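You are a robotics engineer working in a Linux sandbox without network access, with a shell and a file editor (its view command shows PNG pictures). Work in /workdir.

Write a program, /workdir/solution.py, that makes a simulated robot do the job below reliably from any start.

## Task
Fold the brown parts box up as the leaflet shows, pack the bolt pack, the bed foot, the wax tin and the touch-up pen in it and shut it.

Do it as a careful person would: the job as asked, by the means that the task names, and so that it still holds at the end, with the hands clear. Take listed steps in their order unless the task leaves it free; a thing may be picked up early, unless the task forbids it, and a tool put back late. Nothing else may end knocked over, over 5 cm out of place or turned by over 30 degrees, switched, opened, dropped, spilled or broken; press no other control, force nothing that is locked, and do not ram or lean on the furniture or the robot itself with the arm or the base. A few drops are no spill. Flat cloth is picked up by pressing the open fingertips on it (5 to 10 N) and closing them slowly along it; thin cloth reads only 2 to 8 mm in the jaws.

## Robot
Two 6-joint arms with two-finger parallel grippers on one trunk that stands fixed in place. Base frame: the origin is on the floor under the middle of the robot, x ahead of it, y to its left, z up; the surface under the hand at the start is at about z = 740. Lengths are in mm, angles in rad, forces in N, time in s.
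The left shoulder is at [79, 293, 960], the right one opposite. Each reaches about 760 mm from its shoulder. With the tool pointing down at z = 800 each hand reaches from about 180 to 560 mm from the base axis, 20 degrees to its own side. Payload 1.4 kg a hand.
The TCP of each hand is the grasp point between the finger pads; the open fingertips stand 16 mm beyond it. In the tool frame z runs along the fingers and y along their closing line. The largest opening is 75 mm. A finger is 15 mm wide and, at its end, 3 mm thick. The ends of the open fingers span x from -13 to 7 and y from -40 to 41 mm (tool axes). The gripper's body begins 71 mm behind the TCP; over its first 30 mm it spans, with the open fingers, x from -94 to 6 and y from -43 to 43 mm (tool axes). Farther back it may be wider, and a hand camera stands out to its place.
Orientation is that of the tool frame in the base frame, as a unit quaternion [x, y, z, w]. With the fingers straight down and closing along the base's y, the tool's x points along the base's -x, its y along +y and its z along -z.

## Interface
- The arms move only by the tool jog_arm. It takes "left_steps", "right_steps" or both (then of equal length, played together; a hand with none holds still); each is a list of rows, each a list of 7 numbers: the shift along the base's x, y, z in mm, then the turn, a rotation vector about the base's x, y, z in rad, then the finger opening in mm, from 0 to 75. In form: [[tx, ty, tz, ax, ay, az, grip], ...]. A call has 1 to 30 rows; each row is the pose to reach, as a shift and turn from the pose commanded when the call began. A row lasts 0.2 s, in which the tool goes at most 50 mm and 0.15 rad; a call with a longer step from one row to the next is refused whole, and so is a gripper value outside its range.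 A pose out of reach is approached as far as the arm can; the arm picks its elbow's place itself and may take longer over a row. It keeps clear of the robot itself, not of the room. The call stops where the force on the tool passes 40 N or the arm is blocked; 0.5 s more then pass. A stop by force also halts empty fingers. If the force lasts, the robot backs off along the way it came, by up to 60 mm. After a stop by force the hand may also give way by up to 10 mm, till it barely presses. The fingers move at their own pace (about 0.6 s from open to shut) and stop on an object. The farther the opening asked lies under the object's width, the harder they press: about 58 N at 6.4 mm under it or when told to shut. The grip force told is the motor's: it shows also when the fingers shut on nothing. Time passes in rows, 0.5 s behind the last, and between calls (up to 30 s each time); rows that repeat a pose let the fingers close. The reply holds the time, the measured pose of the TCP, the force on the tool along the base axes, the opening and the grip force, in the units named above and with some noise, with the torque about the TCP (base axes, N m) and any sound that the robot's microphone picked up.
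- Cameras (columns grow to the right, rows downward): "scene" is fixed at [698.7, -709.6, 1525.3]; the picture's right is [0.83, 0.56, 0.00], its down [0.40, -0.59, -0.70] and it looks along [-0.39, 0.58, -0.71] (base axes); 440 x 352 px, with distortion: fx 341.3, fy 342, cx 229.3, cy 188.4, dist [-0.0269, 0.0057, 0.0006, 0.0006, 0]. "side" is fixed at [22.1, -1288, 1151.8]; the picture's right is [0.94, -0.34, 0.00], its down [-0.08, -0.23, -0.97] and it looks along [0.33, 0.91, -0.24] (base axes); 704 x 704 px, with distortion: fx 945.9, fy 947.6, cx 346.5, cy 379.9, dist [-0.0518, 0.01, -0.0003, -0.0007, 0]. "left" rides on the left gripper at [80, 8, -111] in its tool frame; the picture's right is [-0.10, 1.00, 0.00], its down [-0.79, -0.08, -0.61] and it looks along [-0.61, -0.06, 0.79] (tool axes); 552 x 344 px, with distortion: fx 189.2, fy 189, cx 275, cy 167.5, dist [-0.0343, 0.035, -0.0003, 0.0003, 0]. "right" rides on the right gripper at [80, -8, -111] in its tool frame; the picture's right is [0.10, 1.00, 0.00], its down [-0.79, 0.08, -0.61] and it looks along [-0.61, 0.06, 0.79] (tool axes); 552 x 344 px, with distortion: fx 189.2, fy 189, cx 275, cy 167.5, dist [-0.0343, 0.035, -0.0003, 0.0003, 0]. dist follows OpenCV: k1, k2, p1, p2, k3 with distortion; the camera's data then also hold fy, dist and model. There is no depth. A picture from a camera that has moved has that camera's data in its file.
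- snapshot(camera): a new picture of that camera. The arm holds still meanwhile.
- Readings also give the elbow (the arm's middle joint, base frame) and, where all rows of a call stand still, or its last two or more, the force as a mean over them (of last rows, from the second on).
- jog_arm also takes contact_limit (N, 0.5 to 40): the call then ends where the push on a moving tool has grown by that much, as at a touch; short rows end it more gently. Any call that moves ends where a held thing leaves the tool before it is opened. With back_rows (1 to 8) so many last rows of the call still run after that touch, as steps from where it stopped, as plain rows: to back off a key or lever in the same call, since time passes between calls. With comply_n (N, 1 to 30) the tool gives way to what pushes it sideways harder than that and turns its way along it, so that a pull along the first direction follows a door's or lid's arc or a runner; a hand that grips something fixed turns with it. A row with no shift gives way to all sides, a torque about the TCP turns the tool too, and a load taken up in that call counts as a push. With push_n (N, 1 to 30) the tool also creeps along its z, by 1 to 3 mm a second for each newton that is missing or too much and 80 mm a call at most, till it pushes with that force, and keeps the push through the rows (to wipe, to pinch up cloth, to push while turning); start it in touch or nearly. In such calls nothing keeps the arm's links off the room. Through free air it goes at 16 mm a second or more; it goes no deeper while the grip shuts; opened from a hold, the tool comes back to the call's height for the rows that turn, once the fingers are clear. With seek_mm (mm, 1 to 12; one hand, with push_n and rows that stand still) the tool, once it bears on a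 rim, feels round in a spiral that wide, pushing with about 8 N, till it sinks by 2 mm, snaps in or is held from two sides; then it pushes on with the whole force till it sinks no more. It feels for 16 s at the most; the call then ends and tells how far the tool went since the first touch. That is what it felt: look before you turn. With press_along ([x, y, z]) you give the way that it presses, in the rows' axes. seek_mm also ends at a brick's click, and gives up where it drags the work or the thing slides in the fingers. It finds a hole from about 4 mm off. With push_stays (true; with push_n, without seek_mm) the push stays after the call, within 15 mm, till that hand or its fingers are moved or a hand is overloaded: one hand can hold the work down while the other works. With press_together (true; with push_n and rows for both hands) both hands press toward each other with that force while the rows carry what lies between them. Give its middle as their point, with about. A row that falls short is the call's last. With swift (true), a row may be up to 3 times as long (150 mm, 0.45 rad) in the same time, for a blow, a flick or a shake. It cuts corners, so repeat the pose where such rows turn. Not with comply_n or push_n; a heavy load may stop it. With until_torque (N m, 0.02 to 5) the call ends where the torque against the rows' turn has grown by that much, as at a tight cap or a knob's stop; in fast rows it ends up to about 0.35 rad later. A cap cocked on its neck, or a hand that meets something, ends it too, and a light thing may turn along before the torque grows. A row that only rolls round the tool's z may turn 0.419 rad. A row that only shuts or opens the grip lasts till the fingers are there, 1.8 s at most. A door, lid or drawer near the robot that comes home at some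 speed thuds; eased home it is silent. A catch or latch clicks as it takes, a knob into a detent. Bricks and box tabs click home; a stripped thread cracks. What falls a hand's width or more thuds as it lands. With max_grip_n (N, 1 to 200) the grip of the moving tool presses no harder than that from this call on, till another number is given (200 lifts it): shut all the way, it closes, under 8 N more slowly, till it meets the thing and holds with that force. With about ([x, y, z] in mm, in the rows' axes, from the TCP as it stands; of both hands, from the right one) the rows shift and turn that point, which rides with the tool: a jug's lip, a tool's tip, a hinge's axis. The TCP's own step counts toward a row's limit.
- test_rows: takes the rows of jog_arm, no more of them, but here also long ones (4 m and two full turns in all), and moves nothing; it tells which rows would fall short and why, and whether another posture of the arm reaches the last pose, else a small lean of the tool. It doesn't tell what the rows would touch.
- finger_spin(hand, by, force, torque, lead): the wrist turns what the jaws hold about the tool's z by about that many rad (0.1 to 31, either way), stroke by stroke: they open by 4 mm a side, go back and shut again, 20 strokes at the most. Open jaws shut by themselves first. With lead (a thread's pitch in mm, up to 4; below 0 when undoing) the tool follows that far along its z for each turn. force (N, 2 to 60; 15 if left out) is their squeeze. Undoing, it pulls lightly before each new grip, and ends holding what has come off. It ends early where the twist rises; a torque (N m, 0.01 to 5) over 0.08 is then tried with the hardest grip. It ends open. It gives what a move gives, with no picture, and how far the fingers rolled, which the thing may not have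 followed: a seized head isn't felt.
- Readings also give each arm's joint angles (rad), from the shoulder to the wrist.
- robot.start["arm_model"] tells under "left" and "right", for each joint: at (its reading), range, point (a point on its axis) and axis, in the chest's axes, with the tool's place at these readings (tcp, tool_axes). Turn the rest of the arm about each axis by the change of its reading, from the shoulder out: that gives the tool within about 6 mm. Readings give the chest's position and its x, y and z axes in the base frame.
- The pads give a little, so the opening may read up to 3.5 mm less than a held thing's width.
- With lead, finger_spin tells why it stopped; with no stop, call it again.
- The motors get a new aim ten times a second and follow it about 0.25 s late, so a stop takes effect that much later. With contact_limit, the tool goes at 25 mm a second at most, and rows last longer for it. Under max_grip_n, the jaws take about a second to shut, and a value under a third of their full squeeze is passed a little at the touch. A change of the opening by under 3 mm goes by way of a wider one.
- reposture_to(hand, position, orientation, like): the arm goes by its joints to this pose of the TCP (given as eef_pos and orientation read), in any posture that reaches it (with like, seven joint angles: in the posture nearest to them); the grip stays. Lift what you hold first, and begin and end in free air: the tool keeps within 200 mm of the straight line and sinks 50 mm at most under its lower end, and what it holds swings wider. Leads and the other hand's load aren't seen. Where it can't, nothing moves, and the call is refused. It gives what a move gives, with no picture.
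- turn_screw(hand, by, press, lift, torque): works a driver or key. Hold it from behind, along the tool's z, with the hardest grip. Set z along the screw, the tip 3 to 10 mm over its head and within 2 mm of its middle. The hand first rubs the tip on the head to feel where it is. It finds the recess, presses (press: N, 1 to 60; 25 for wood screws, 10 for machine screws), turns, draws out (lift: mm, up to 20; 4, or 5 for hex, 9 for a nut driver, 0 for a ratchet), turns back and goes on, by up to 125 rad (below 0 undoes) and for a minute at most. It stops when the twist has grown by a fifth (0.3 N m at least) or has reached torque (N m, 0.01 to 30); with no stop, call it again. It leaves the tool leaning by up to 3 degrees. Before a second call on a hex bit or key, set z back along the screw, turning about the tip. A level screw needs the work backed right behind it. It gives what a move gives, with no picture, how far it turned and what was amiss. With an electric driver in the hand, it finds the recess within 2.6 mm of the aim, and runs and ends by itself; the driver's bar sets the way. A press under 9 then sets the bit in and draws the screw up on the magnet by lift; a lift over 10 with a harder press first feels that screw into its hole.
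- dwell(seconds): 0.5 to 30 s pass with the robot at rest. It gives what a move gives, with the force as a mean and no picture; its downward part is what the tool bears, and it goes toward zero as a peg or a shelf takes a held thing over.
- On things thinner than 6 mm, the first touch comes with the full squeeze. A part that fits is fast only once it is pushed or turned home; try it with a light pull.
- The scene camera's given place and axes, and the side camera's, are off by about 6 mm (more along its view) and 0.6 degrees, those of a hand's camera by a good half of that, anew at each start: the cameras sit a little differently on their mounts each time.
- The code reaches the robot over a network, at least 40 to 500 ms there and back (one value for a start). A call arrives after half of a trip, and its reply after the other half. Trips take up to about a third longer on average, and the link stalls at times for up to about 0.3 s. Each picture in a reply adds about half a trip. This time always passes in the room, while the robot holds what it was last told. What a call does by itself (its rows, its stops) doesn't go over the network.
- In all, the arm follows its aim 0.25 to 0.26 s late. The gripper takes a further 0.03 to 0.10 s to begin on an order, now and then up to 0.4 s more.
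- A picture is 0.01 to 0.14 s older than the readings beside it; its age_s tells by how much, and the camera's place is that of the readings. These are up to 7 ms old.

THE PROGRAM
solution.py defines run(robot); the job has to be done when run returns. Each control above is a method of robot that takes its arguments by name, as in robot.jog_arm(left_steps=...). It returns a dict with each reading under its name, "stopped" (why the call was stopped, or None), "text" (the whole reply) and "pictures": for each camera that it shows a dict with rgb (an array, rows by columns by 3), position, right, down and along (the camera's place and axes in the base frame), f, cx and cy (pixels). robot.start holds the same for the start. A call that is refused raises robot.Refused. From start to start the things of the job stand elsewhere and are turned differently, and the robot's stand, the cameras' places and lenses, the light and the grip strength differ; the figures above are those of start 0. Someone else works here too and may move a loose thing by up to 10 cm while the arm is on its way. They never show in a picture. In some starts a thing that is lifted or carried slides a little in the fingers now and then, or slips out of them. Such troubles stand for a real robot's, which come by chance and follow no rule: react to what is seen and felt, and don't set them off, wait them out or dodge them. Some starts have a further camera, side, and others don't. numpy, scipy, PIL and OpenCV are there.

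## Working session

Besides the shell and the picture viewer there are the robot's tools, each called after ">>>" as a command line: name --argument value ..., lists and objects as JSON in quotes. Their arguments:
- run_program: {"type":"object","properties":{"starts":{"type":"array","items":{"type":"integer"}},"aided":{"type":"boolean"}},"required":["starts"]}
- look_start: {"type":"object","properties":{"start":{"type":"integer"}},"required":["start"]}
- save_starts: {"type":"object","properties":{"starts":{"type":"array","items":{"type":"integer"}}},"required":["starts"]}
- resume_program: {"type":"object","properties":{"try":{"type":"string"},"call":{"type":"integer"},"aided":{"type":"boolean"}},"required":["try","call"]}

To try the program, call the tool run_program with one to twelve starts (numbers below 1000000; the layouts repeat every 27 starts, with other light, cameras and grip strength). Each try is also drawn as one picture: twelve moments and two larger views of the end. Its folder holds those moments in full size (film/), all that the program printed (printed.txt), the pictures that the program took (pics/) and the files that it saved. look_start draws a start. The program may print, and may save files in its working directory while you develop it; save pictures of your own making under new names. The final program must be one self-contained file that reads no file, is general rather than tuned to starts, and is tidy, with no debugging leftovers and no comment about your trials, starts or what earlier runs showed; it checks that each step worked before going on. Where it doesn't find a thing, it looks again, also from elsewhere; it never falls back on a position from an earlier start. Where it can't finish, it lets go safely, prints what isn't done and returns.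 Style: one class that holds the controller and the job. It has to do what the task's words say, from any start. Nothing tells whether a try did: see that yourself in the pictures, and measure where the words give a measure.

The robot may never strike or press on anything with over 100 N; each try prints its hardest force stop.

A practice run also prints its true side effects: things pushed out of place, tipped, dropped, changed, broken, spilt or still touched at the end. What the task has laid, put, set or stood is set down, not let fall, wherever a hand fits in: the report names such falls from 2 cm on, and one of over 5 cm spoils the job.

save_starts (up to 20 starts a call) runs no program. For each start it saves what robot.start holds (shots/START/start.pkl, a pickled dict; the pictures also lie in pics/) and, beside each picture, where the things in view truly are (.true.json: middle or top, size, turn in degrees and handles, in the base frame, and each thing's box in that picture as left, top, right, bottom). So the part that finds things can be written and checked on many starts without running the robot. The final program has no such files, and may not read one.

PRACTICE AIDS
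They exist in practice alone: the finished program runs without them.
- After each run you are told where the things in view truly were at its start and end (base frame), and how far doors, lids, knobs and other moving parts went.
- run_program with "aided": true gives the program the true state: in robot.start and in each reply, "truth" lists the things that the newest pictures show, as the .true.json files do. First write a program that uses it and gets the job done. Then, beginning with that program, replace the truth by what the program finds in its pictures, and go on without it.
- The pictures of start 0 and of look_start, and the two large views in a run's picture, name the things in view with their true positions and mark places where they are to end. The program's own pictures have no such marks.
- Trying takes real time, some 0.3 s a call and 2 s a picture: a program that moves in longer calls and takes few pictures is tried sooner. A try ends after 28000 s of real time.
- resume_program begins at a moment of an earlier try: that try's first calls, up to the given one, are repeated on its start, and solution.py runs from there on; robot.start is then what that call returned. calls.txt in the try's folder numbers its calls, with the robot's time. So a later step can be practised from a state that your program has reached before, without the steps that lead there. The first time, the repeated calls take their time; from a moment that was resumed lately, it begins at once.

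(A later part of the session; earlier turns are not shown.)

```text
truly, at the start (base frame, mm): brown parts box middle [477.0, -34.0, 741.0], turned 13.0 degrees; bolt pack middle [362.0, -337.0, 751.0], turned -41.0 degrees; brown parts box inside top [477.0, -32.0, 743.0], turned 13.0 degrees; bed foot middle [517.0, -426.0, 751.0], turned -96.0 degrees; wax tin middle [611.0, 311.0, 750.0], turned -150.0 degrees; touch-up pen middle [507.0, 395.0, 749.0], turned 85.0 degrees; brown parts box left front ear middle [392.0, -180.0, 741.0], turned to -0.0 degrees (shut 90.0, open 0.0); brown parts box left side middle [363.0, -61.0, 741.0], turned to 0.0 degrees (shut 90.0, open 0.0); brown parts box front wall middle [505.0, -153.0, 741.0], turned to -0.0 degrees (shut 90.0, open 0.0); brown parts box wall top middle [512.0, -181.0, 741.0], turned to -0.0 degrees (shut 90.0, open 0.0); brown parts box inner wall middle [519.0, -209.0, 741.0], turned to 0.0 degrees (shut 90.0, open 0.0); brown parts box left back ear middle [335.0, 58.0, 741.0], turned to 0.0 degrees (shut 90.0, open 0.0); brown parts box lid flap middle [396.0, 308.0, 741.0], turned to 0.0 degrees (shut 90.0, open 0.0); brown parts box right front ear middle [619.0, -126.0, 741.0], turned to -0.0 degrees (shut 90.0, open 0.0); brown parts box back wall middle [449.0, 85.0, 741.0], turned to -0.0 degrees (shut 90.0, open 0.0); brown parts box right side middle [591.0, -7.0, 741.0], turned to 0.0 degrees (shut 90.0, open 0.0)
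truly, at the end (base frame, mm): brown parts box middle [403.0, -38.0, 741.0], turned 6.0 degrees; brown parts box wall top middle [413.0, -131.0, 793.0], turned to 82.2 degrees (shut 90.0, open 0.0); brown parts box lid flap middle [412.0, -122.0, 778.0], turned to 88.7 degrees (shut 90.0, open 0.0); brown parts box front wall middle [413.0, -134.0, 767.0], turned to 89.5 degrees (shut 90.0, open 0.0); brown parts box back wall middle [393.0, 60.0, 767.0], turned to 87.4 degrees (shut 90.0, open 0.0); brown parts box lid middle [402.0, -30.0, 796.0], turned to 90.6 degrees (shut 90.0, open 0.0); brown parts box left lid wing middle [316.0, -43.0, 776.0], turned to 90.5 degrees (shut 90.0, open 0.0); brown parts box left side middle [312.0, -47.0, 767.0], turned to 89.5 degrees (shut 90.0, open 0.0); brown parts box right lid wing middle [490.0, -25.0, 776.0], turned to 88.0 degrees (shut 90.0, open 0.0); brown parts box right side middle [494.0, -28.0, 767.0], turned to 89.5 degrees (shut 90.0, open 0.0)
truly, parts that move: brown parts box left front ear turns from 90 (shut) to 0 (open) degrees: -0 at the start, -24 to 137.6 on the way, 89.6 at the end; brown parts box left side turns from 90 (shut) to 0 (open) degrees: 0 at the start, -0.1 to 145.7 on the way, 89.5 at the end; brown parts box front wall turns from 90 (shut) to 0 (open) degrees: -0 at the start, -1.6 to 90.5 on the way, 89.5 at the end; brown parts box wall top turns from 90 (shut) to 0 (open) degrees: -0 at the start, -0 to 105.7 on the way, 82.2 at the end; brown parts box inner wall turns from 90 (shut) to 0 (open) degrees: 0 at the start, 0 to 108.4 on the way, 96.9 at the end; brown parts box left back ear turns from 90 (shut) to 0 (open) degrees: 0 at the start, -22.7 to 149.8 on the way, 89.4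 at the end; brown parts box lid flap turns from 90 (shut) to 0 (open) degrees: 0 at the start, 0 to 147.6 on the way, 88.7 at the end; brown parts box right front ear turns from 90 (shut) to 0 (open) degrees: -0 at the start, -44.8 to 137.6 on the way, 89.6 at the end

start 142: the program ran to its end; ended at 1539 s after 888 calls; force stops 0; side effects: none; picture: runs/084_start142/film.png
truly, at the start (base frame, mm): brown parts box middle [510.0, -180.0, 741.0], turned -12.0 degrees; bolt pack middle [777.0, -364.0, 751.0], turned 168.0 degrees; brown parts box inside top [511.0, -179.0, 743.0], turned -12.0 degrees; bed foot middle [554.0, -534.0, 751.0], turned -45.0 degrees; wax tin middle [598.0, 286.0, 750.0], turned 89.0 degrees; touch-up pen middle [492.0, 261.0, 749.0], turned 84.0 degrees; brown parts box left lid wing middle [458.0, 80.0, 741.0], turned to 0.0 degrees (shut 90.0, open 0.0); brown parts box left back ear middle [422.0, -36.0, 741.0], turned to 0.0 degrees (shut 90.0, open 0.0); brown parts box left front ear middle [369.0, -275.0, 741.0], turned to -0.0 degrees (shut 90.0, open 0.0); brown parts box left side middle [396.0, -155.0, 741.0], turned to 0.0 degrees (shut 90.0, open 0.0); brown parts box lid middle [562.0, 53.0, 741.0], turned to 0.0 degrees (shut 90.0, open 0.0); brown parts box back wall middle [537.0, -61.0, 741.0], turned to -0.0 degrees (shut 90.0, open 0.0); brown parts box front wall middle [484.0, -300.0, 741.0], turned to -0.0 degrees (shut 90.0, open 0.0); brown parts box wall top middle [478.0, -328.0, 741.0], turned to -0.0 degrees (shut 90.0, open 0.0); brown parts box lid flap middle [586.0, 163.0, 741.0], turned to 0.0 degrees (shut 90.0, open 0.0); brown parts box inner wall middle [471.0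, -356.0, 741.0], turned to 0.0 degrees (shut 90.0, open 0.0)
truly, at the end (base frame, mm): brown parts box middle [424.0, -27.0, 741.0], turned 7.0 degrees; brown parts box wall top middle [434.0, -119.0, 793.0], turned to 81.2 degrees (shut 90.0, open 0.0); brown parts box front wall middle [435.0, -123.0, 767.0], turned to 89.5 degrees (shut 90.0, open 0.0); brown parts box inner wall middle [434.0, -116.0, 768.0], turned to 97.9 degrees (shut 90.0, open 0.0); brown parts box back wall middle [412.0, 69.0, 767.0], turned to 90.5 degrees (shut 90.0, open 0.0); brown parts box left side middle [333.0, -37.0, 767.0], turned to 89.5 degrees (shut 90.0, open 0.0); brown parts box left lid wing middle [336.0, -35.0, 769.0], turned to 87.9 degrees (shut 90.0, open 0.0); brown parts box lid middle [423.0, -22.0, 789.0], turned to 91.6 degrees (shut 90.0, open 0.0); brown parts box right side middle [515.0, -16.0, 767.0], turned to 89.5 degrees (shut 90.0, open 0.0)
truly, parts that move: brown parts box left lid wing turns from 90 (shut) to 0 (open) degrees: 0 at the start, 0 to 136.3 on the way, 87.9 at the end; brown parts box left back ear turns from 90 (shut) to 0 (open) degrees: 0 at the start, -13.9 to 149.9 on the way, 90 at the end; brown parts box left front ear turns from 90 (shut) to 0 (open) degrees: -0 at the start, -17.6 to 137.7 on the way, 89.6 at the end; brown parts box left side turns from 90 (shut) to 0 (open) degrees: 0 at the start, -0.2 to 142.6 on the way, 89.5 at the end; brown parts box lid turns from 90 (shut) to 0 (open) degrees: 0 at the start, -1.5 to 91.6 on the way, 91.6 at the end; brown parts box back wall turns from 90 (shut) to 0 (open) degrees: -0 at the start, -3 to 90.5 on the way, 90.5 at the end; brown parts box front wall turns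 from 90 (shut) to 0 (open) degrees: -0 at the start, -6.6 to 90.5 on the way, 89.5 at the end; brown parts box wall top turns from 90 (shut) to 0 (open) degrees: -0 at the start, -0 to 105.6 on the way, 81.2 at the end

start 143: the program ran to its end; ended at 1231 s after 807 calls; force stops 0; side effects: none; picture: runs/084_start143/film.png
truly, at the start (base frame, mm): brown parts box middle [503.0, -5.0, 741.0], turned 27.0 degrees; bolt pack middle [776.0, -351.0, 751.0], turned 103.0 degrees; brown parts box inside top [503.0, -4.0, 743.0], turned 27.0 degrees; bed foot middle [409.0, -373.0, 751.0], turned 28.0 degrees; wax tin middle [696.0, 442.0, 750.0], turned -170.0 degrees; touch-up pen middle [588.0, 345.0, 749.0], turned 97.0 degrees; brown parts box lid flap middle [344.0, 308.0, 741.0], turned to 0.0 degrees (shut 90.0, open 0.0); brown parts box left side middle [399.0, -58.0, 741.0], turned to 0.0 degrees (shut 90.0, open 0.0); brown parts box left front ear middle [455.0, -168.0, 741.0], turned to -0.0 degrees (shut 90.0, open 0.0); brown parts box left back ear middle [344.0, 50.0, 741.0], turned to 0.0 degrees (shut 90.0, open 0.0); brown parts box lid middle [395.0, 208.0, 741.0], turned to -0.0 degrees (shut 90.0, open 0.0); brown parts box left lid wing middle [298.0, 163.0, 741.0], turned to 0.0 degrees (shut 90.0, open 0.0); brown parts box right lid wing middle [489.0, 260.0, 741.0], turned to 0.0 degrees (shut 90.0, open 0.0); brown parts box front wall middle [559.0, -114.0, 741.0], turned to -0.0 degrees (shut 90.0, open 0.0); brown parts box wall top middle [572.0, -140.0, 741.0], turned to -0.0 degrees (shut 90.0, open 0.0); brown parts box inner wall middle [585.0, -165.0, 741.0], turned to -0.0 degrees (shut 90.0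, open 0.0)
truly, at the end (base frame, mm): brown parts box middle [406.0, -11.0, 741.0], turned 0.0 degrees; bolt pack middle [776.0, -351.0, 751.0], turned 103.0 degrees; brown parts box inside top [406.0, -9.0, 743.0], turned 0.0 degrees; bed foot middle [429.0, -455.0, 751.0], turned 1.0 degrees; wax tin middle [696.0, 442.0, 750.0], turned -170.0 degrees; touch-up pen middle [510.0, 413.0, 749.0], turned 45.0 degrees; brown parts box inner wall middle [405.0, -115.0, 797.0], turned to 73.1 degrees (shut 90.0, open 0.0); brown parts box left back ear middle [341.0, 83.0, 769.0], turned to 89.2 degrees (shut 90.0, open 0.0); brown parts box wall top middle [405.0, -139.0, 785.0], turned to 34.4 degrees (shut 90.0, open 0.0); brown parts box front wall middle [405.0, -123.0, 762.0], turned to 52.1 degrees (shut 90.0, open 0.0); brown parts box back wall middle [407.0, 112.0, 742.0], turned to 0.1 degrees (shut 90.0, open 0.0); brown parts box left front ear middle [341.0, -107.0, 769.0], turned to 83.5 degrees (shut 90.0, open 0.0); brown parts box right back ear middle [470.0, 87.0, 767.0], turned to 79.5 degrees (shut 90.0, open 0.0); brown parts box right front ear middle [468.0, -106.0, 767.0], turned to 86.9 degrees (shut 90.0, open 0.0); brown parts box left side middle [312.0, -10.0, 767.0], turned to 85.0 degrees (shut 90.0, open 0.0); brown parts box right side middle [498.0, -11.0, 767.0], turned to 89.4 degrees (shut 90.0, open 0.0)
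truly, parts that move: brown parts box lid flap turns from 90 (shut) to 0 (open) degrees: 0 at the start, 0 to 0.4 on the way, 0.3 at the end; brown parts box left side turns from 90 (shut) to 0 (open) degrees: 0 at the start, -0.1 to 142 on the way, 85 at the end; brown parts box left front ear turns from 90 (shut) to 0 (open) degrees: -0 at the start, -16.1 to 137.3 on the way, 83.5 at the end; brown parts box left back ear turns from 90 (shut) to 0 (open) degrees: 0 at the start, -12.8 to 150.2 on the way, 89.2 at the end; brown parts box lid turns from 90 (shut) to 0 (open) degrees: -0 at the start, -0.9 to 1.8 on the way, 0 at the end; brown parts box left lid wing turns from 90 (shut) to 0 (open) degrees: 0 at the start, 0 to 0.1 on the way, 0 at the end; brown parts box right lid wing turns from 90 (shut) to 0 (open) degrees: 0 at the start, 0 to 1.4 on the way, 1.1 at the end; brown parts box front wall turns from 90 (shut) to 0 (open) degrees: -0 at the start, -2.9 to 90.6 on the way, 52.1 at the end

start 144: the program ran to its end; ended at 751 s after 489 calls; force stops 1, the hardest at 40 N; side effects: none; picture: runs/084_start144/film.png
truly, at the start (base frame, mm): brown parts box middle [318.0, -40.0, 741.0], turned 11.0 degrees; bolt pack middle [678.0, -277.0, 751.0], turned 43.0 degrees; brown parts box inside top [317.0, -38.0, 743.0], turned 11.0 degrees; bed foot middle [442.0, -299.0, 751.0], turned 116.0 degrees; wax tin middle [502.0, 324.0, 750.0], turned -8.0 degrees; touch-up pen middle [328.0, 436.0, 749.0], turned 68.0 degrees; brown parts box right lid wing middle [378.0, 218.0, 741.0], turned to 0.0 degrees (shut 90.0, open 0.0); brown parts box lid middle [274.0, 195.0, 741.0], turned to 0.0 degrees (shut 90.0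, open 0.0); brown parts box right back ear middle [410.0, 101.0, 741.0], turned to 0.0 degrees (shut 90.0, open 0.0); brown parts box back wall middle [295.0, 80.0, 741.0], turned to -0.0 degrees (shut 90.0, open 0.0); brown parts box lid flap middle [253.0, 306.0, 741.0], turned to 0.0 degrees (shut 90.0, open 0.0); brown parts box left lid wing middle [168.0, 179.0, 741.0], turned to 0.0 degrees (shut 90.0, open 0.0); brown parts box left back ear middle [180.0, 58.0, 741.0], turned to 0.0 degrees (shut 90.0, open 0.0); brown parts box right side middle [433.0, -18.0, 741.0], turned to 0.0 degrees (shut 90.0, open 0.0); brown parts box inner wall middle [351.0, -216.0, 741.0], turned to -0.0 degrees (shut 90.0, open 0.0); brown parts box left side middle [202.0, -61.0, 741.0], turned to 0.0 degrees (shut 90.0, open 0.0)
truly, at the end (base frame, mm): brown parts box middle [395.0, -19.0, 742.0], turned 3.0 degrees; bolt pack middle [678.0, -277.0, 751.0], turned 43.0 degrees; brown parts box inside top [395.0, -18.0, 743.0], turned 3.0 degrees; bed foot middle [446.0, -457.0, 751.0], turned 89.0 degrees; wax tin middle [480.0, 436.0, 750.0], turned 27.0 degrees; touch-up pen middle [328.0, 436.0, 749.0], turned 68.0 degrees; brown parts box wall top middle [403.0, -170.0, 742.0], turned to 0.6 degrees (shut 90.0, open 0.0); brown parts box inner wall middle [404.0, -199.0, 742.0], turned to 0.8 degrees (shut 90.0, open 0.0); brown parts box front wall middle [401.0, -141.0, 742.0], turned to -0.0 degrees (shut 90.0, open 0.0); brown parts box left front ear middle [337.0, -120.0, 768.0], turned to 82.0 degrees (shut 90.0, open 0.0); brown parts box left back ear middle [326.0, 71.0, 768.0], turned to 89.2 degrees (shut 90.0, open 0.0); brown parts box right front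 ear middle [464.0, -114.0, 769.0], turned to 79.4 degrees (shut 90.0, open 0.0); brown parts box back wall middle [388.0, 103.0, 741.0], turned to 0.0 degrees (shut 90.0, open 0.0); brown parts box left lid wing middle [275.0, 217.0, 742.0], turned to 0.2 degrees (shut 90.0, open 0.0); brown parts box left side middle [303.0, -24.0, 767.0], turned to 87.7 degrees (shut 90.0, open 0.0); brown parts box lid middle [382.0, 220.0, 741.0], turned to 0.0 degrees (shut 90.0, open 0.0)
truly, parts that move: brown parts box right lid wing turns from 90 (shut) to 0 (open) degrees: 0 at the start, 0 to 1.3 on the way, 1.1 at the end; brown parts box lid turns from 90 (shut) to 0 (open) degrees: 0 at the start, -0.1 to 0.8 on the way, 0 at the end; brown parts box right back ear turns from 90 (shut) to 0 (open) degrees: 0 at the start, -41.8 to 142.2 on the way, 84.8 at the end; brown parts box back wall turns from 90 (shut) to 0 (open) degrees: -0 at the start, -1.1 to 5.9 on the way, 0 at the end; brown parts box lid flap turns from 90 (shut) to 0 (open) degrees: 0 at the start, 0 to 0.4 on the way, 0.3 at the end; brown parts box left lid wing turns from 90 (shut) to 0 (open) degrees: 0 at the start, 0 to 0.3 on the way, 0.2 at the end; brown parts box left back ear turns from 90 (shut) to 0 (open) degrees: 0 at the start, -24.2 to 149.6 on the way, 89.2 at the end; brown parts box right side turns from 90 (shut) to 0 (open) degrees: 0 at the start, -0.1 to 151.2 on the way, 86.8 at the end

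start 145: the program ran to its end; ended at 1381 s after 835 calls; force stops 0; side effects: none; picture: runs/084_start145/film.png
truly, at the start (base frame, mm): brown parts box middle [478.0, -180.0, 741.0], turned -8.0 degrees; bolt pack middle [397.0, -425.0, 751.0], turned 130.0 degrees; brown parts box inside top [479.0, -178.0, 743.0], turned -8.0 degrees; bed foot middle [763.0, -470.0, 751.0], turned -43.0 degrees; wax tin middle [545.0, 379.0, 750.0], turned -124.0 degrees; touch-up pen middle [516.0, 283.0, 749.0], turned 73.0 degrees; brown parts box left side middle [362.0, -164.0, 741.0], turned to 0.0 degrees (shut 90.0, open 0.0); brown parts box left lid wing middle [406.0, 75.0, 741.0], turned to 0.0 degrees (shut 90.0, open 0.0); brown parts box left front ear middle [345.0, -285.0, 741.0], turned to -0.0 degrees (shut 90.0, open 0.0); brown parts box left back ear middle [380.0, -43.0, 741.0], turned to 0.0 degrees (shut 90.0, open 0.0); brown parts box front wall middle [461.0, -301.0, 741.0], turned to -0.0 degrees (shut 90.0, open 0.0); brown parts box wall top middle [457.0, -330.0, 741.0], turned to -0.0 degrees (shut 90.0, open 0.0); brown parts box lid middle [512.0, 57.0, 741.0], turned to 0.0 degrees (shut 90.0, open 0.0); brown parts box inner wall middle [453.0, -358.0, 741.0], turned to 0.0 degrees (shut 90.0, open 0.0); brown parts box back wall middle [496.0, -59.0, 741.0], turned to -0.0 degrees (shut 90.0, open 0.0); brown parts box lid flap middle [528.0, 168.0, 741.0], turned to 0.0 degrees (shut 90.0, open 0.0)
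truly, at the end (base frame, mm): brown parts box middle [414.0, -19.0, 741.0], turned 4.0 degrees; bolt pack middle [458.0, -14.0, 754.0], turned -86.0 degrees; brown parts box inside top [414.0, -18.0, 743.0], turned 4.0 degrees; bed foot middle [783.0, -470.0, 751.0], turned -37.0 degrees; wax tin middle [545.0, 379.0, 750.0], turned -124.0 degrees; touch-up pen middle [609.0, 284.0, 749.0], turned 179.0 degrees; brown parts box lid flap middle [398.0, 247.0, 903.0], turned to 91.2 degrees (shut 90.0, open 0.0); brown parts box left lid wing middle [314.0, 173.0, 848.0], turned to 86.0 degrees (shut 90.0, open 0.0); brown parts box lid middle [402.0, 189.0, 830.0], turned to -0.4 degrees (shut 90.0, open 0.0); brown parts box right lid wing middle [490.0, 184.0, 848.0], turned to 87.5 degrees (shut 90.0, open 0.0); brown parts box left back ear middle [345.0, 70.0, 768.0], turned to 89.7 degrees (shut 90.0, open 0.0); brown parts box back wall middle [407.0, 97.0, 758.0], turned to 38.7 degrees (shut 90.0, open 0.0); sealed parcel middle [940.0, -594.0, 821.0], turned -94.0 degrees; sealed parcel middle [940.0, -590.0, 767.0], turned -87.0 degrees; leaflet middle [892.0, -201.0, 873.0], turned -85.0 degrees; brown parts box right back ear middle [472.0, 80.0, 768.0], turned to 84.6 degrees (shut 90.0, open 0.0)
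truly, parts that move: brown parts box left side turns from 90 (shut) to 0 (open) degrees: 0 at the start, -0.4 to 142.5 on the way, 88.8 at the end; brown parts box left lid wing turns from 90 (shut) to 0 (open) degrees: 0 at the start, 0 to 144.2 on the way, 86 at the end; brown parts box left front ear turns from 90 (shut) to 0 (open) degrees: -0 at the start, -17.5 to 137.5 on the way, 89.6 at the end; brown parts box left back ear turns from 90 (shut) to 0 (open) degrees: 0 at the start, -13.8 to 150 on the way, 89.7 at the end; brown parts box front wall turns from 90 (shut) to 0 (open) degrees: -0 at the start, -3.8 to 90.5 on the way, 89.5 at the end; brown parts box wall top turns from 90 (shut) to 0 (open) degrees: -0 at the start, -0 to 99.6 on the way, 79.6 at the end; brown parts box lid turns from 90 (shut) to 0 (open) degrees: 0 at the start, -1.5 to 13.4 on the way, -0.4 at the end; brown parts box inner wall turns from 90 (shut) to 0 (open) degrees: 0 at the start, 0 to 105.6 on the way, 99.5 at the end

start 146: the program ran to its end; ended at 1895 s after 963 calls; force stops 0; side effects: none; picture: runs/084_start146/film.png
truly, at the start (base frame, mm): brown parts box middle [492.0, 16.0, 741.0], turned 32.0 degrees; bolt pack middle [715.0, -306.0, 751.0], turned 132.0 degrees; brown parts box inside top [491.0, 17.0, 743.0], turned 32.0 degrees; bed foot middle [450.0, -399.0, 751.0], turned 98.0 degrees; wax tin middle [457.0, 510.0, 750.0], turned -85.0 degrees; touch-up pen middle [476.0, 415.0, 749.0], turned 58.0 degrees; brown parts box lid middle [366.0, 219.0, 741.0], turned to 0.0 degrees (shut 90.0, open 0.0); brown parts box back wall middle [428.0, 120.0, 741.0], turned to -0.0 degrees (shut 90.0, open 0.0); brown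 parts box left lid wing middle [273.0, 166.0, 741.0], turned to 0.0 degrees (shut 90.0, open 0.0); brown parts box left back ear middle [328.0, 58.0, 741.0], turned to 0.0 degrees (shut 90.0, open 0.0); brown parts box right lid wing middle [456.0, 279.0, 741.0], turned to 0.0 degrees (shut 90.0, open 0.0); brown parts box lid flap middle [307.0, 315.0, 741.0], turned to 0.0 degrees (shut 90.0, open 0.0); brown parts box right back ear middle [527.0, 181.0, 741.0], turned to 0.0 degrees (shut 90.0, open 0.0); brown parts box left side middle [392.0, -46.0, 741.0], turned to 0.0 degrees (shut 90.0, open 0.0); brown parts box right side middle [592.0, 77.0, 741.0], turned to 0.0 degrees (shut 90.0, open 0.0); brown parts box front wall middle [556.0, -88.0, 741.0], turned to -0.0 degrees (shut 90.0, open 0.0)
truly, at the end (base frame, mm): brown parts box middle [510.0, -358.0, 741.0], turned 24.0 degrees; bolt pack middle [549.0, -331.0, 754.0], turned -68.0 degrees; brown parts box inside top [509.0, -356.0, 743.0], turned 24.0 degrees; bed foot middle [480.0, -398.0, 754.0], turned -158.0 degrees; wax tin middle [444.0, -324.0, 753.0], turned 137.0 degrees; touch-up pen middle [506.0, -344.0, 752.0], turned 22.0 degrees; brown parts box left lid wing middle [369.0, -261.0, 868.0], turned to 79.3 degrees (shut 90.0, open 0.0); brown parts box lid flap middle [437.0, -192.0, 967.0], turned to 35.0 degrees (shut 90.0, open 0.0); brown parts box lid middle [444.0, -208.0, 859.0], turned to 38.7 degrees (shut 90.0, open 0.0); brown parts box left back ear middle [414.0, -298.0, 768.0], turned to 89.1 degrees (shut 90.0, open 0.0); brown parts box left side middle [426.0, -395.0, 767.0], turned to 88.7 degrees (shut 90.0, open 0.0); brown parts box back wall middle [463.0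, -250.0, 756.0], turned to 35.5 degrees (shut 90.0, open 0.0); brown parts box right lid wing middle [533.0, -190.0, 868.0], turned to 85.9 degrees (shut 90.0, open 0.0); brown parts box right back ear middle [530.0, -245.0, 767.0], turned to 84.5 degrees (shut 90.0, open 0.0); brown parts box wall top middle [548.0, -444.0, 793.0], turned to 81.6 degrees (shut 90.0, open 0.0); brown parts box inner wall middle [546.0, -440.0, 768.0], turned to 97.5 degrees (shut 90.0, open 0.0)
truly, parts that move: brown parts box lid turns from 90 (shut) to 0 (open) degrees: 0 at the start, -1.6 to 88 on the way, 38.7 at the end; brown parts box back wall turns from 90 (shut) to 0 (open) degrees: -0 at the start, -2.8 to 90.5 on the way, 35.5 at the end; brown parts box left lid wing turns from 90 (shut) to 0 (open) degrees: 0 at the start, 0 to 151.4 on the way, 79.3 at the end; brown parts box left back ear turns from 90 (shut) to 0 (open) degrees: 0 at the start, -27.8 to 149.9 on the way, 89.1 at the end; brown parts box right lid wing turns from 90 (shut) to 0 (open) degrees: 0 at the start, 0 to 147 on the way, 85.9 at the end; brown parts box lid flap turns from 90 (shut) to 0 (open) degrees: 0 at the start, 0 to 144.2 on the way, 35 at the end; brown parts box right back ear turns from 90 (shut) to 0 (open) degrees: 0 at the start, -44.3 to 138.3 on the way, 84.5 at the end; brown parts box left side turns from 90 (shut) to 0 (open) degrees: 0 at the start, -0.2 to 147.5 on the way, 88.7 at the end

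start 148: the program ran to its end; ended at 1948 s after 953 calls; force stops 0; side effects: none; picture: runs/084_start148/film.png
truly, at the start (base frame, mm): brown parts box middle [497.0, -41.0, 741.0], turned -26.0 degrees; bolt pack middle [521.0, -368.0, 751.0], turned -1.0 degrees; brown parts box inside top [498.0, -39.0, 743.0], turned -26.0 degrees; bed foot middle [401.0, -446.0, 751.0], turned -60.0 degrees; wax tin middle [371.0, 194.0, 750.0], turned -58.0 degrees; touch-up pen middle [371.0, 299.0, 749.0], turned 131.0 degrees; brown parts box left side middle [392.0, 11.0, 741.0], turned to 0.0 degrees (shut 90.0, open 0.0); brown parts box left back ear middle [446.0, 120.0, 741.0], turned to 0.0 degrees (shut 90.0, open 0.0); brown parts box left front ear middle [338.0, -99.0, 741.0], turned to -0.0 degrees (shut 90.0, open 0.0); brown parts box left lid wing middle [508.0, 224.0, 741.0], turned to 0.0 degrees (shut 90.0, open 0.0); brown parts box back wall middle [551.0, 69.0, 741.0], turned to -0.0 degrees (shut 90.0, open 0.0); brown parts box front wall middle [443.0, -150.0, 741.0], turned to -0.0 degrees (shut 90.0, open 0.0); brown parts box wall top middle [430.0, -176.0, 741.0], turned to -0.0 degrees (shut 90.0, open 0.0); brown parts box inner wall middle [417.0, -202.0, 741.0], turned to 0.0 degrees (shut 90.0, open 0.0); brown parts box lid middle [603.0, 174.0, 741.0], turned to 0.0 degrees (shut 90.0, open 0.0); brown parts box right side middle [602.0, -93.0, 741.0], turned to 0.0 degrees (shut 90.0, open 0.0)
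truly, at the end (base frame, mm): brown parts box middle [407.0, -98.0, 741.0], turned 12.0 degrees; brown parts box wall top middle [426.0, -190.0, 793.0], turned to 81.8 degrees (shut 90.0, open 0.0); brown parts box lid flap middle [424.0, -182.0, 775.0], turned to 88.1 degrees (shut 90.0, open 0.0); brown parts box front wall middle [427.0, -193.0, 767.0], turned to 89.5 degrees (shut 90.0, open 0.0); brown parts box lid middle [406.0, -91.0, 794.0], turned to 91.4 degrees (shut 90.0, open 0.0); brown parts box left lid wing middle [321.0, -112.0, 774.0], turned to 89.9 degrees (shut 90.0, open 0.0); brown parts box left side middle [317.0, -117.0, 767.0], turned to 89.5 degrees (shut 90.0, open 0.0); brown parts box right side middle [497.0, -79.0, 767.0], turned to 89.5 degrees (shut 90.0, open 0.0); brown parts box back wall middle [387.0, -2.0, 767.0], turned to 87.4 degrees (shut 90.0, open 0.0)
truly, parts that move: brown parts box left side turns from 90 (shut) to 0 (open) degrees: 0 at the start, -0.1 to 146.6 on the way, 89.5 at the end; brown parts box left back ear turns from 90 (shut) to 0 (open) degrees: 0 at the start, -25.3 to 150 on the way, 89.4 at the end; brown parts box left front ear turns from 90 (shut) to 0 (open) degrees: -0 at the start, -26.6 to 137.8 on the way, 89.6 at the end; brown parts box left lid wing turns from 90 (shut) to 0 (open) degrees: 0 at the start, 0 to 150.8 on the way, 89.9 at the end; brown parts box back wall turns from 90 (shut) to 0 (open) degrees: -0 at the start, -2.9 to 90.5 on the way, 87.4 at the end; brown parts box front wall turns from 90 (shut) to 0 (open) degrees: -0 at the start, -3.6 to 90.5 on the way, 89.5 at the end; brown parts box wall top turns from 90 (shut) to 0 (open) degrees: -0 at the start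, -0 to 97.2 on the way, 81.8 at the end; brown parts box inner wall turns from 90 (shut) to 0 (open) degrees: 0 at the start, 0 to 101 on the way, 97.3 at the end

start 158: the program ran to its end; ended at 1739 s after 976 calls; force stops 0; side effects: none; picture: runs/084_start158/film.png
truly, at the start (base frame, mm): brown parts box middle [507.0, -58.0, 741.0], turned 2.0 degrees; bolt pack middle [514.0, -434.0, 751.0], turned -30.0 degrees; brown parts box inside top [506.0, -56.0, 743.0], turned 2.0 degrees; bed foot middle [378.0, -322.0, 751.0], turned 94.0 degrees; wax tin middle [778.0, 403.0, 750.0], turned -121.0 degrees; touch-up pen middle [455.0, 452.0, 749.0], turned 62.0 degrees; brown parts box left front ear middle [395.0, -185.0, 741.0], turned to -0.0 degrees (shut 90.0, open 0.0); brown parts box left side middle [389.0, -63.0, 741.0], turned to 0.0 degrees (shut 90.0, open 0.0); brown parts box front wall middle [512.0, -180.0, 741.0], turned to -0.0 degrees (shut 90.0, open 0.0); brown parts box wall top middle [513.0, -209.0, 741.0], turned to -0.0 degrees (shut 90.0, open 0.0); brown parts box inner wall middle [514.0, -237.0, 741.0], turned to 0.0 degrees (shut 90.0, open 0.0); brown parts box left back ear middle [384.0, 59.0, 741.0], turned to 0.0 degrees (shut 90.0, open 0.0); brown parts box back wall middle [501.0, 64.0, 741.0], turned to -0.0 degrees (shut 90.0, open 0.0); brown parts box right front ear middle [629.0, -175.0, 741.0], turned to -0.0 degrees (shut 90.0, open 0.0); brown parts box lid flap middle [492.0, 293.0, 741.0], turned to 0.0 degrees (shut 90.0, open 0.0); brown parts box right side middle [624.0, -53.0, 741.0], turned to 0.0 degrees (shut 90.0, open 0.0)
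truly, at the end (base frame, mm): brown parts box middle [404.0, -58.0, 741.0], turned 6.0 degrees; bed foot middle [362.0, -99.0, 754.0], turned -173.0 degrees; brown parts box lid flap middle [416.0, -162.0, 795.0], turned to 31.2 degrees (shut 90.0, open 0.0); brown parts box wall top middle [415.0, -151.0, 793.0], turned to 81.3 degrees (shut 90.0, open 0.0); brown parts box front wall middle [415.0, -154.0, 767.0], turned to 89.5 degrees (shut 90.0, open 0.0); brown parts box lid middle [404.0, -53.0, 799.0], turned to 86.4 degrees (shut 90.0, open 0.0); brown parts box left lid wing middle [318.0, -67.0, 779.0], turned to 90.8 degrees (shut 90.0, open 0.0); brown parts box left side middle [313.0, -68.0, 767.0], turned to 89.1 degrees (shut 90.0, open 0.0); brown parts box back wall middle [394.0, 38.0, 767.0], turned to 89.7 degrees (shut 90.0, open 0.0); brown parts box right lid wing middle [491.0, -48.0, 779.0], turned to 88.1 degrees (shut 90.0, open 0.0); brown parts box right side middle [495.0, -48.0, 767.0], turned to 90.3 degrees (shut 90.0, open 0.0)
truly, parts that move: brown parts box left front ear turns from 90 (shut) to 0 (open) degrees: -0 at the start, -27.9 to 137.6 on the way, 89.6 at the end; brown parts box left side turns from 90 (shut) to 0 (open) degrees: 0 at the start, -0.2 to 147.1 on the way, 89.1 at the end; brown parts box front wall turns from 90 (shut) to 0 (open) degrees: -0 at the start, -1.9 to 90.5 on the way, 89.5 at the end; brown parts box wall top turns from 90 (shut) to 0 (open) degrees: -0 at the start, -0 to 105.3 on the way, 81.3 at the end; brown parts box inner wall turns from 90 (shut) to 0 (open) degrees: 0 at the start, 0 to 110.9 on the way, 97.8 at the end; brown parts box left back ear turns from 90 (shut) to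 0 (open) degrees: 0 at the start, -27 to 150.2 on the way, 89.9 at the end; brown parts box back wall turns from 90 (shut) to 0 (open) degrees: -0 at the start, -2.9 to 90.5 on the way, 89.7 at the end; brown parts box right front ear turns from 90 (shut) to 0 (open) degrees: -0 at the start, -41.7 to 136.5 on the way, 89.6 at the end

start 161: the program ran to its end; ended at 1367 s after 883 calls; force stops 0; side effects: none; picture: runs/084_start161/film.png
truly, at the start (base frame, mm): brown parts box middle [379.0, 116.0, 741.0], turned 162.0 degrees; bolt pack middle [659.0, -207.0, 751.0], turned 8.0 degrees; brown parts box inside top [379.0, 114.0, 743.0], turned 162.0 degrees; bed foot middle [482.0, -290.0, 751.0], turned -94.0 degrees; wax tin middle [345.0, 539.0, 750.0], turned 41.0 degrees; touch-up pen middle [382.0, 400.0, 749.0], turned 122.0 degrees; brown parts box right side middle [268.0, 152.0, 741.0], turned to 0.0 degrees (shut 90.0, open 0.0); brown parts box right front ear middle [306.0, 269.0, 741.0], turned to -0.0 degrees (shut 90.0, open 0.0); brown parts box front wall middle [417.0, 232.0, 741.0], turned to -0.0 degrees (shut 90.0, open 0.0); brown parts box right back ear middle [231.0, 36.0, 741.0], turned to 0.0 degrees (shut 90.0, open 0.0); brown parts box wall top middle [426.0, 260.0, 741.0], turned to -0.0 degrees (shut 90.0, open 0.0); brown parts box lid flap middle [271.0, -219.0, 741.0], turned to 0.0 degrees (shut 90.0, open 0.0); brown parts box inner wall middle [434.0, 287.0, 741.0], turned to 0.0 degrees (shut 90.0, open 0.0); brown parts box back wall middle [342.0, 0.0, 741.0], turned to -0.0 degrees (shut 90.0, open 0.0); brown parts box left side middle [491.0, 80.0, 741.0], turned to 0.0 degrees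 (shut 90.0, open 0.0); brown parts box left lid wing middle [407.0, -148.0, 741.0], turned to 0.0 degrees (shut 90.0, open 0.0)
truly, at the end (base frame, mm): brown parts box middle [394.0, 13.0, 741.0], turned 176.0 degrees; bolt pack middle [659.0, -207.0, 751.0], turned 8.0 degrees; brown parts box inside top [394.0, 12.0, 743.0], turned 176.0 degrees; bed foot middle [484.0, -431.0, 751.0], turned -89.0 degrees; wax tin middle [345.0, 539.0, 750.0], turned 41.0 degrees; touch-up pen middle [400.0, 438.0, 749.0], turned 90.0 degrees; brown parts box wall top middle [401.0, 107.0, 793.0], turned to 80.8 degrees (shut 90.0, open 0.0); brown parts box right front ear middle [338.0, 111.0, 768.0], turned to 89.6 degrees (shut 90.0, open 0.0); brown parts box front wall middle [401.0, 110.0, 767.0], turned to 89.5 degrees (shut 90.0, open 0.0); brown parts box inner wall middle [401.0, 103.0, 768.0], turned to 98.3 degrees (shut 90.0, open 0.0); brown parts box right side middle [302.0, 20.0, 767.0], turned to 88.9 degrees (shut 90.0, open 0.0); brown parts box left lid wing middle [469.0, -179.0, 858.0], turned to 86.7 degrees (shut 90.0, open 0.0); brown parts box left side middle [486.0, 7.0, 767.0], turned to 89.0 degrees (shut 90.0, open 0.0); brown parts box right back ear middle [324.0, -75.0, 768.0], turned to 89.3 degrees (shut 90.0, open 0.0); brown parts box left back ear middle [451.0, -87.0, 767.0], turned to 85.2 degrees (shut 90.0, open 0.0); sealed parcel middle [790.0, -390.0, 767.0], turned -87.0 degrees
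truly, parts that move: brown parts box right side turns from 90 (shut) to 0 (open) degrees: 0 at the start, -0.2 to 146.9 on the way, 88.9 at the end; brown parts box right front ear turns from 90 (shut) to 0 (open) degrees: -0 at the start, -27.1 to 138.1 on the way, 89.6 at the end; brown parts box front wall turns from 90 (shut) to 0 (open) degrees: -0 at the start, -2.2 to 90.5 on the way, 89.5 at the end; brown parts box right back ear turns from 90 (shut) to 0 (open) degrees: 0 at the start, -26.2 to 149.5 on the way, 89.3 at the end; brown parts box wall top turns from 90 (shut) to 0 (open) degrees: -0 at the start, -0 to 97.7 on the way, 80.8 at the end; brown parts box lid flap turns from 90 (shut) to 0 (open) degrees: 0 at the start, 0 to 142.8 on the way, 84.8 at the end; brown parts box inner wall turns from 90 (shut) to 0 (open) degrees: 0 at the start, 0 to 111.3 on the way, 98.3 at the end; brown parts box back wall turns from 90 (shut) to 0 (open) degrees: -0 at the start, -2.9 to 90.5 on the way, 40.1 at the end
```

```bash
cd /workdir; for s in 143 144 145 161; do echo "##### $s"; tail -n 42 runs/084_start$s/log.txt | grep -v "^con\|^stance" | cut -c1-190; done
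```

```text
##### 143
625 rock up r tip 0,-92,16 g 15.3/2 | dB 3,2,0,0 inner=117 top=52
628 rock 26 r tip 1,-94,13 g 8.3/28 | dB 3,2,0,0 inner=120 top=59
630 rock 18 r tip 1,-94,13 g 8.9/17 | dB 3,2,0,0 
632 rock 12 r tip 1,-94,13 g 8.7/12 | dB 3,2,0,0 
634 rock 8 r tip 1,-94,13 g 8.7/12 | dB 3,2,0,0 
642 obs 0.86 box 404,-14,-0 mv 1,-2,0 err 2,4,0,0 front=53(52) top=59(34) inner=48(72) fe+=80(87)
== locking the inner wall #4 M638 t=1016 real=1294 cpu=78
648 obs 0.87 box 403,-12,-0 mv -1,2,0 err 3,2,0,0 front=49(52) top=62(34) inner=44(72) fe+=79(87) fe-=90(84)
681 rock up r tip -1,-92,17 g 15.0/2 | dB 3,2,0,0 inner=118 top=52
684 rock 26 r tip -1,-94,14 g 8.6/28 | dB 3,2,0,0 inner=120 top=59
686 rock 18 r tip -1,-94,14 g 8.7/17 | dB 3,2,0,0 
688 rock 12 r tip -1,-94,14 g 8.7/11 | dB 3,2,0,0 
690 rock 8 r tip -1,-94,14 g 8.8/12 | dB 3,2,0,0 top=61
698 obs 0.86 box 404,-12,-0 mv 1,0,0 err 2,2,0,0 front=51(52) top=50(34) inner=59(73) fe+=79(86)
== locking the inner wall #5 M694 t=1089 real=1374 cpu=85
704 obs 0.87 box 403,-12,-0 mv -1,0,0 err 3,2,0,0 front=49(52) top=56(34) inner=49(73) fe+=79(86)
736 rock up r tip 0,-92,19 g 15.3/0 | dB 4,2,0,0 inner=117 top=52
739 rock 26 r tip 0,-95,15 g 8.4/28 | dB 3,2,0,0 inner=120 top=59
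741 rock 18 r tip 0,-95,15 g 8.6/17 | dB 3,2,0,0 
743 rock 12 r tip 0,-95,15 g 8.7/11 | dB 3,2,0,0 
745 rock 8 r tip 0,-95,15 g 8.7/11 | dB 3,2,0,0 top=61
753 obs 0.86 box 404,-12,-0 mv 1,0,0 err 2,2,1,0 front=51(52) top=51(34) inner=59(73) fe+=79(86)
== locking the inner wall #6 M749 t=1161 real=1452 cpu=93
759 obs 0.87 box 403,-12,-0 mv -1,0,0 err 3,2,1,0 front=49(52) top=58(34) inner=47(73) fe+=79(86) fe-=90(84)
790 rock up r tip -1,-91,17 g 13.1/1 | dB 3,2,0,0 top=52
793 rock 26 r tip 0,-93,14 g 8.5/28 | dB 3,2,0,0 s+=89 top=59
795 rock 18 r tip 0,-93,14 g 8.5/16 | dB 3,2,0,0 
797 rock 12 r tip 0,-93,14 g 8.8/11 | dB 3,2,0,0 
799 rock 8 r tip 0,-93,14 g 8.8/11 | dB 3,2,0,0 top=61
807 obs 0.84 box 403,-15,-0 mv 0,-3,0 err 3,4,0,0 front=54(52) top=60(34) inner=47(73)
GAVE UP Unfinished('locking the inner wall')
##### 144
367 obs 0.86 box 400,-23,3 mv 0,0,0 err -5,3,0,0 be-=3(89)
ear back ear- (-1, -10, 8.097075414588378, 150.0)
turning the back ears in: the fingers missed the back ear-
381 obs 0.89 box 400,-22,3 mv 1,1,0 err -5,3,1,0 be+=84(85) be-=2(89)
== turning the back ears in #2 M377 t=660 real=911 cpu=51
390 obs 0.90 box 401,-22,3 mv 0,0,0 err -6,3,0,0 be-=2(89)
394 obs 0.89 box 401,-22,3 mv 0,0,0 err -6,3,0,0 be-=2(89)
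ear back ear- (-1, -20, 6.548146271965027, 150.0)
turning the back ears in: the fingers missed the back ear-
408 obs 0.90 box 401,-22,3 mv 0,0,0 err -6,3,1,0 be+=84 be-=1(89)
== turning the back ears in #3 M404 t=683 real=946 cpu=54
417 obs 0.90 box 400,-22,3 mv 0,0,0 err -5,2,1,0 be-=1(89)
421 obs 0.89 box 400,-22,3 mv 0,0,0 err -5,2,1,0 be-=1(89)
ear back ear- (-1, -20, 6.437480383157358, 150.0)
turning the back ears in: the fingers missed the back ear-
435 obs 0.89 box 400,-22,3 mv 0,0,0 err -5,3,1,0 be+=84 be-=2(89)
== turning the back ears in #4 M431 t=705 real=979 cpu=56
444 obs 0.89 box 400,-22,3 mv 0,0,0 err -5,2,1,0 be-=2(89)
448 obs 0.88 box 400,-22,3 mv 0,0,0 err -5,2,1,0 be-=2(89)
ear back ear- (-1, -20, 6.507451563416284, 150.0)
turning the back ears in: the fingers missed the back ear-
462 obs 0.89 box 401,-22,3 mv 0,0,0 err -5,3,2,0 be+=84 be-=2(89)
== turning the back ears in #5 M458 t=728 real=1010 cpu=59
471 obs 0.89 box 400,-22,3 mv 0,0,0 err -5,2,1,0 be-=2(89)
475 obs 0.88 box 400,-22,3 mv 0,0,0 err -5,2,1,0 be-=2(89)
ear back ear- (-1, -20, 6.784776245375776, 150.0)
turning the back ears in: the fingers missed the back ear-
489 obs 0.90 box 400,-22,3 mv 0,0,0 err -5,2,1,0 be+=83 be-=3(89)
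GAVE UP Unfinished('turning the back ears in')
##### 145
close bed foot 0,-3,-6 err 1,-2,-2 z751
  !! 711 ['stopped in row 5 (right hand): the held thing left the tool; the commanded pose is now the measured one']
713 drawn r tip 288,-465,13 g 0.0/0 | dB 6,-3,0,-1 back=39 be+=85 flap=91 w+=88 w-=86
item bed foot 803,-474 err -20,4,4 z751
packing the bed foot: the bed foot is out of reach
723 obs 0.90 box 407,-17,4 mv -1,-1,0 err 7,-2,0,0
== packing the bed foot #1 M715 t=1337 real=1688 cpu=90
727 obs 0.90 box 407,-17,4 mv 0,0,0 err 7,-2,0,0
item bed foot 803,-474 err -20,4,4 z751
packing the bed foot: the bed foot is out of reach
739 obs 0.91 box 407,-17,4 mv 0,0,0 err 7,-2,0,0
== packing the bed foot #2 M715 t=1337 real=1702 cpu=92
743 obs 0.90 box 407,-17,4 mv 0,0,0 err 7,-2,0,0
item bed foot 803,-474 err -20,4,4 z751
packing the bed foot: the bed foot is out of reach
755 obs 0.90 box 407,-17,4 mv 0,0,0 err 7,-2,0,0
== packing the bed foot #3 M715 t=1337 real=1717 cpu=93
759 obs 0.90 box 407,-17,4 mv 0,0,0 err 7,-2,0,0
item bed foot 803,-474 err -20,4,4 z751
packing the bed foot: the bed foot is out of reach
771 obs 0.90 box 407,-17,4 mv 0,0,0 err 7,-2,0,0
== packing the bed foot #4 M715 t=1337 real=1732 cpu=95
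775 obs 0.90 box 407,-17,4 mv 0,0,0 err 7,-2,0,0
item bed foot 803,-474 err -20,4,4 z751
packing the bed foot: the bed foot is out of reach
787 obs 0.90 box 407,-17,4 mv 0,0,0 err 7,-2,1,0
== packing the bed foot #5 M715 t=1337 real=1746 cpu=96
791 obs 0.90 box 407,-17,4 mv 0,0,0 err 7,-3,1,0
item bed foot 803,-474 err -20,4,7 z751
packing the bed foot: the bed foot is out of reach
803 obs 0.91 box 407,-17,4 mv 0,0,0 err 7,-2,1,0
== packing the bed foot #6 M715 t=1337 real=1759 cpu=97
807 obs 0.90 box 407,-17,4 mv 0,0,0 err 7,-2,1,-1
item bed foot 803,-474 err -20,4,7 z751
packing the bed foot: the bed foot is out of reach
819 obs 0.90 box 407,-17,4 mv 0,0,0 err 7,-2,1,0
== packing the bed foot #7 M715 t=1337 real=1771 cpu=98
823 obs 0.89 box 407,-17,4 mv 0,0,0 err 7,-3,1,0
item bed foot 802,-474 err -19,4,4 z751
packing the bed foot: the bed foot is out of reach
835 obs 0.90 box 407,-17,4 mv 0,0,0 err 7,-3,1,-1
GAVE UP Unfinished('packing the bed foot')
##### 161
732 obs 0.94 box 389,16,-3 mv -2,-19,-2 err 6,-2,0,0 top=88(81) inner=92(98) back=39(40) lid=8(6)
== packing the bolt pack #0 M728 t=1209 real=1588 cpu=80
736 obs 0.94 box 389,14,-4 mv 0,-2,0 err 6,0,0,0 top=88(81) inner=92(98)
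item bolt pack 654,-207 err 5,0,1 z751
packing the bolt pack: the bolt pack is no longer where it was
753 obs 0.95 box 388,14,-4 mv -1,0,0 err 6,0,0,0 top=88(81) inner=92(98)
== packing the bolt pack #1 M748 t=1256 real=1695 cpu=138
757 obs 0.95 box 388,14,-4 mv 0,0,0 err 7,0,0,0 top=88(81) inner=92(98)
item bolt pack 651,-211 err 8,4,-3 z751
packing the bolt pack: the bolt pack is no longer where it was
775 obs 0.94 box 388,13,-4 mv -1,-1,-1 err 7,0,0,0 top=88(81) inner=92(98)
== packing the bolt pack #2 M771 t=1278 real=1731 cpu=151
779 obs 0.94 box 388,13,-4 mv 0,0,0 err 7,0,0,0 top=88(81) inner=92(98)
item bolt pack 658,-205 err 1,-2,-1 z751
packing the bolt pack: the bolt pack is no longer where it was
793 obs 0.94 box 388,14,-4 mv 0,0,0 err 6,0,0,0 top=88(81) inner=92(98)
== packing the bolt pack #3 M788 t=1294 real=1761 cpu=163
797 obs 0.95 box 388,14,-4 mv 0,0,0 err 6,0,0,0 top=88(81) inner=92(98)
item bolt pack 651,-211 err 8,4,-3 z751
packing the bolt pack: the bolt pack is no longer where it was
811 obs 0.96 box 388,13,-4 mv 0,0,0 err 6,0,0,0 top=88(81) inner=92(98)
== packing the bolt pack #4 M806 t=1308 real=1787 cpu=174
815 obs 0.96 box 388,13,-4 mv 0,0,0 err 6,0,0,0 top=88(81) inner=92(98)
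item bolt pack 651,-210 err 8,3,-4 z751
packing the bolt pack: the bolt pack is no longer where it was
829 obs 0.95 box 388,13,-4 mv 0,0,0 err 6,0,0,0 top=88(81) inner=92(98)
== packing the bolt pack #5 M824 t=1323 real=1821 cpu=187
833 obs 0.95 box 388,13,-4 mv 0,0,0 err 6,0,0,0 top=88(81) inner=92(98)
item bolt pack 651,-211 err 8,4,-4 z751
packing the bolt pack: the bolt pack is no longer where it was
847 obs 0.95 box 388,13,-4 mv 0,0,0 err 6,0,0,0 top=88(81) inner=92(98)
== packing the bolt pack #6 M842 t=1338 real=1849 cpu=200
851 obs 0.95 box 388,13,-4 mv 0,0,0 err 6,0,0,0 top=88(81) inner=92(98)
item bolt pack 651,-211 err 8,4,-4 z751
packing the bolt pack: the bolt pack is no longer where it was
865 obs 0.94 box 388,13,-4 mv 0,0,0 err 6,0,0,0 top=88(81) inner=92(98)
== packing the bolt pack #7 M860 t=1352 real=1877 cpu=211
869 obs 0.95 box 388,13,-4 mv 0,0,0 err 6,0,0,0 top=88(81) inner=92(98)
item bolt pack 652,-209 err 7,2,-1 z751
packing the bolt pack: the bolt pack is no longer where it was
883 obs 0.95 box 388,13,-4 mv 0,0,0 err 6,0,0,0 top=88(81) inner=92(98)
GAVE UP Unfinished('packing the bolt pack')
```

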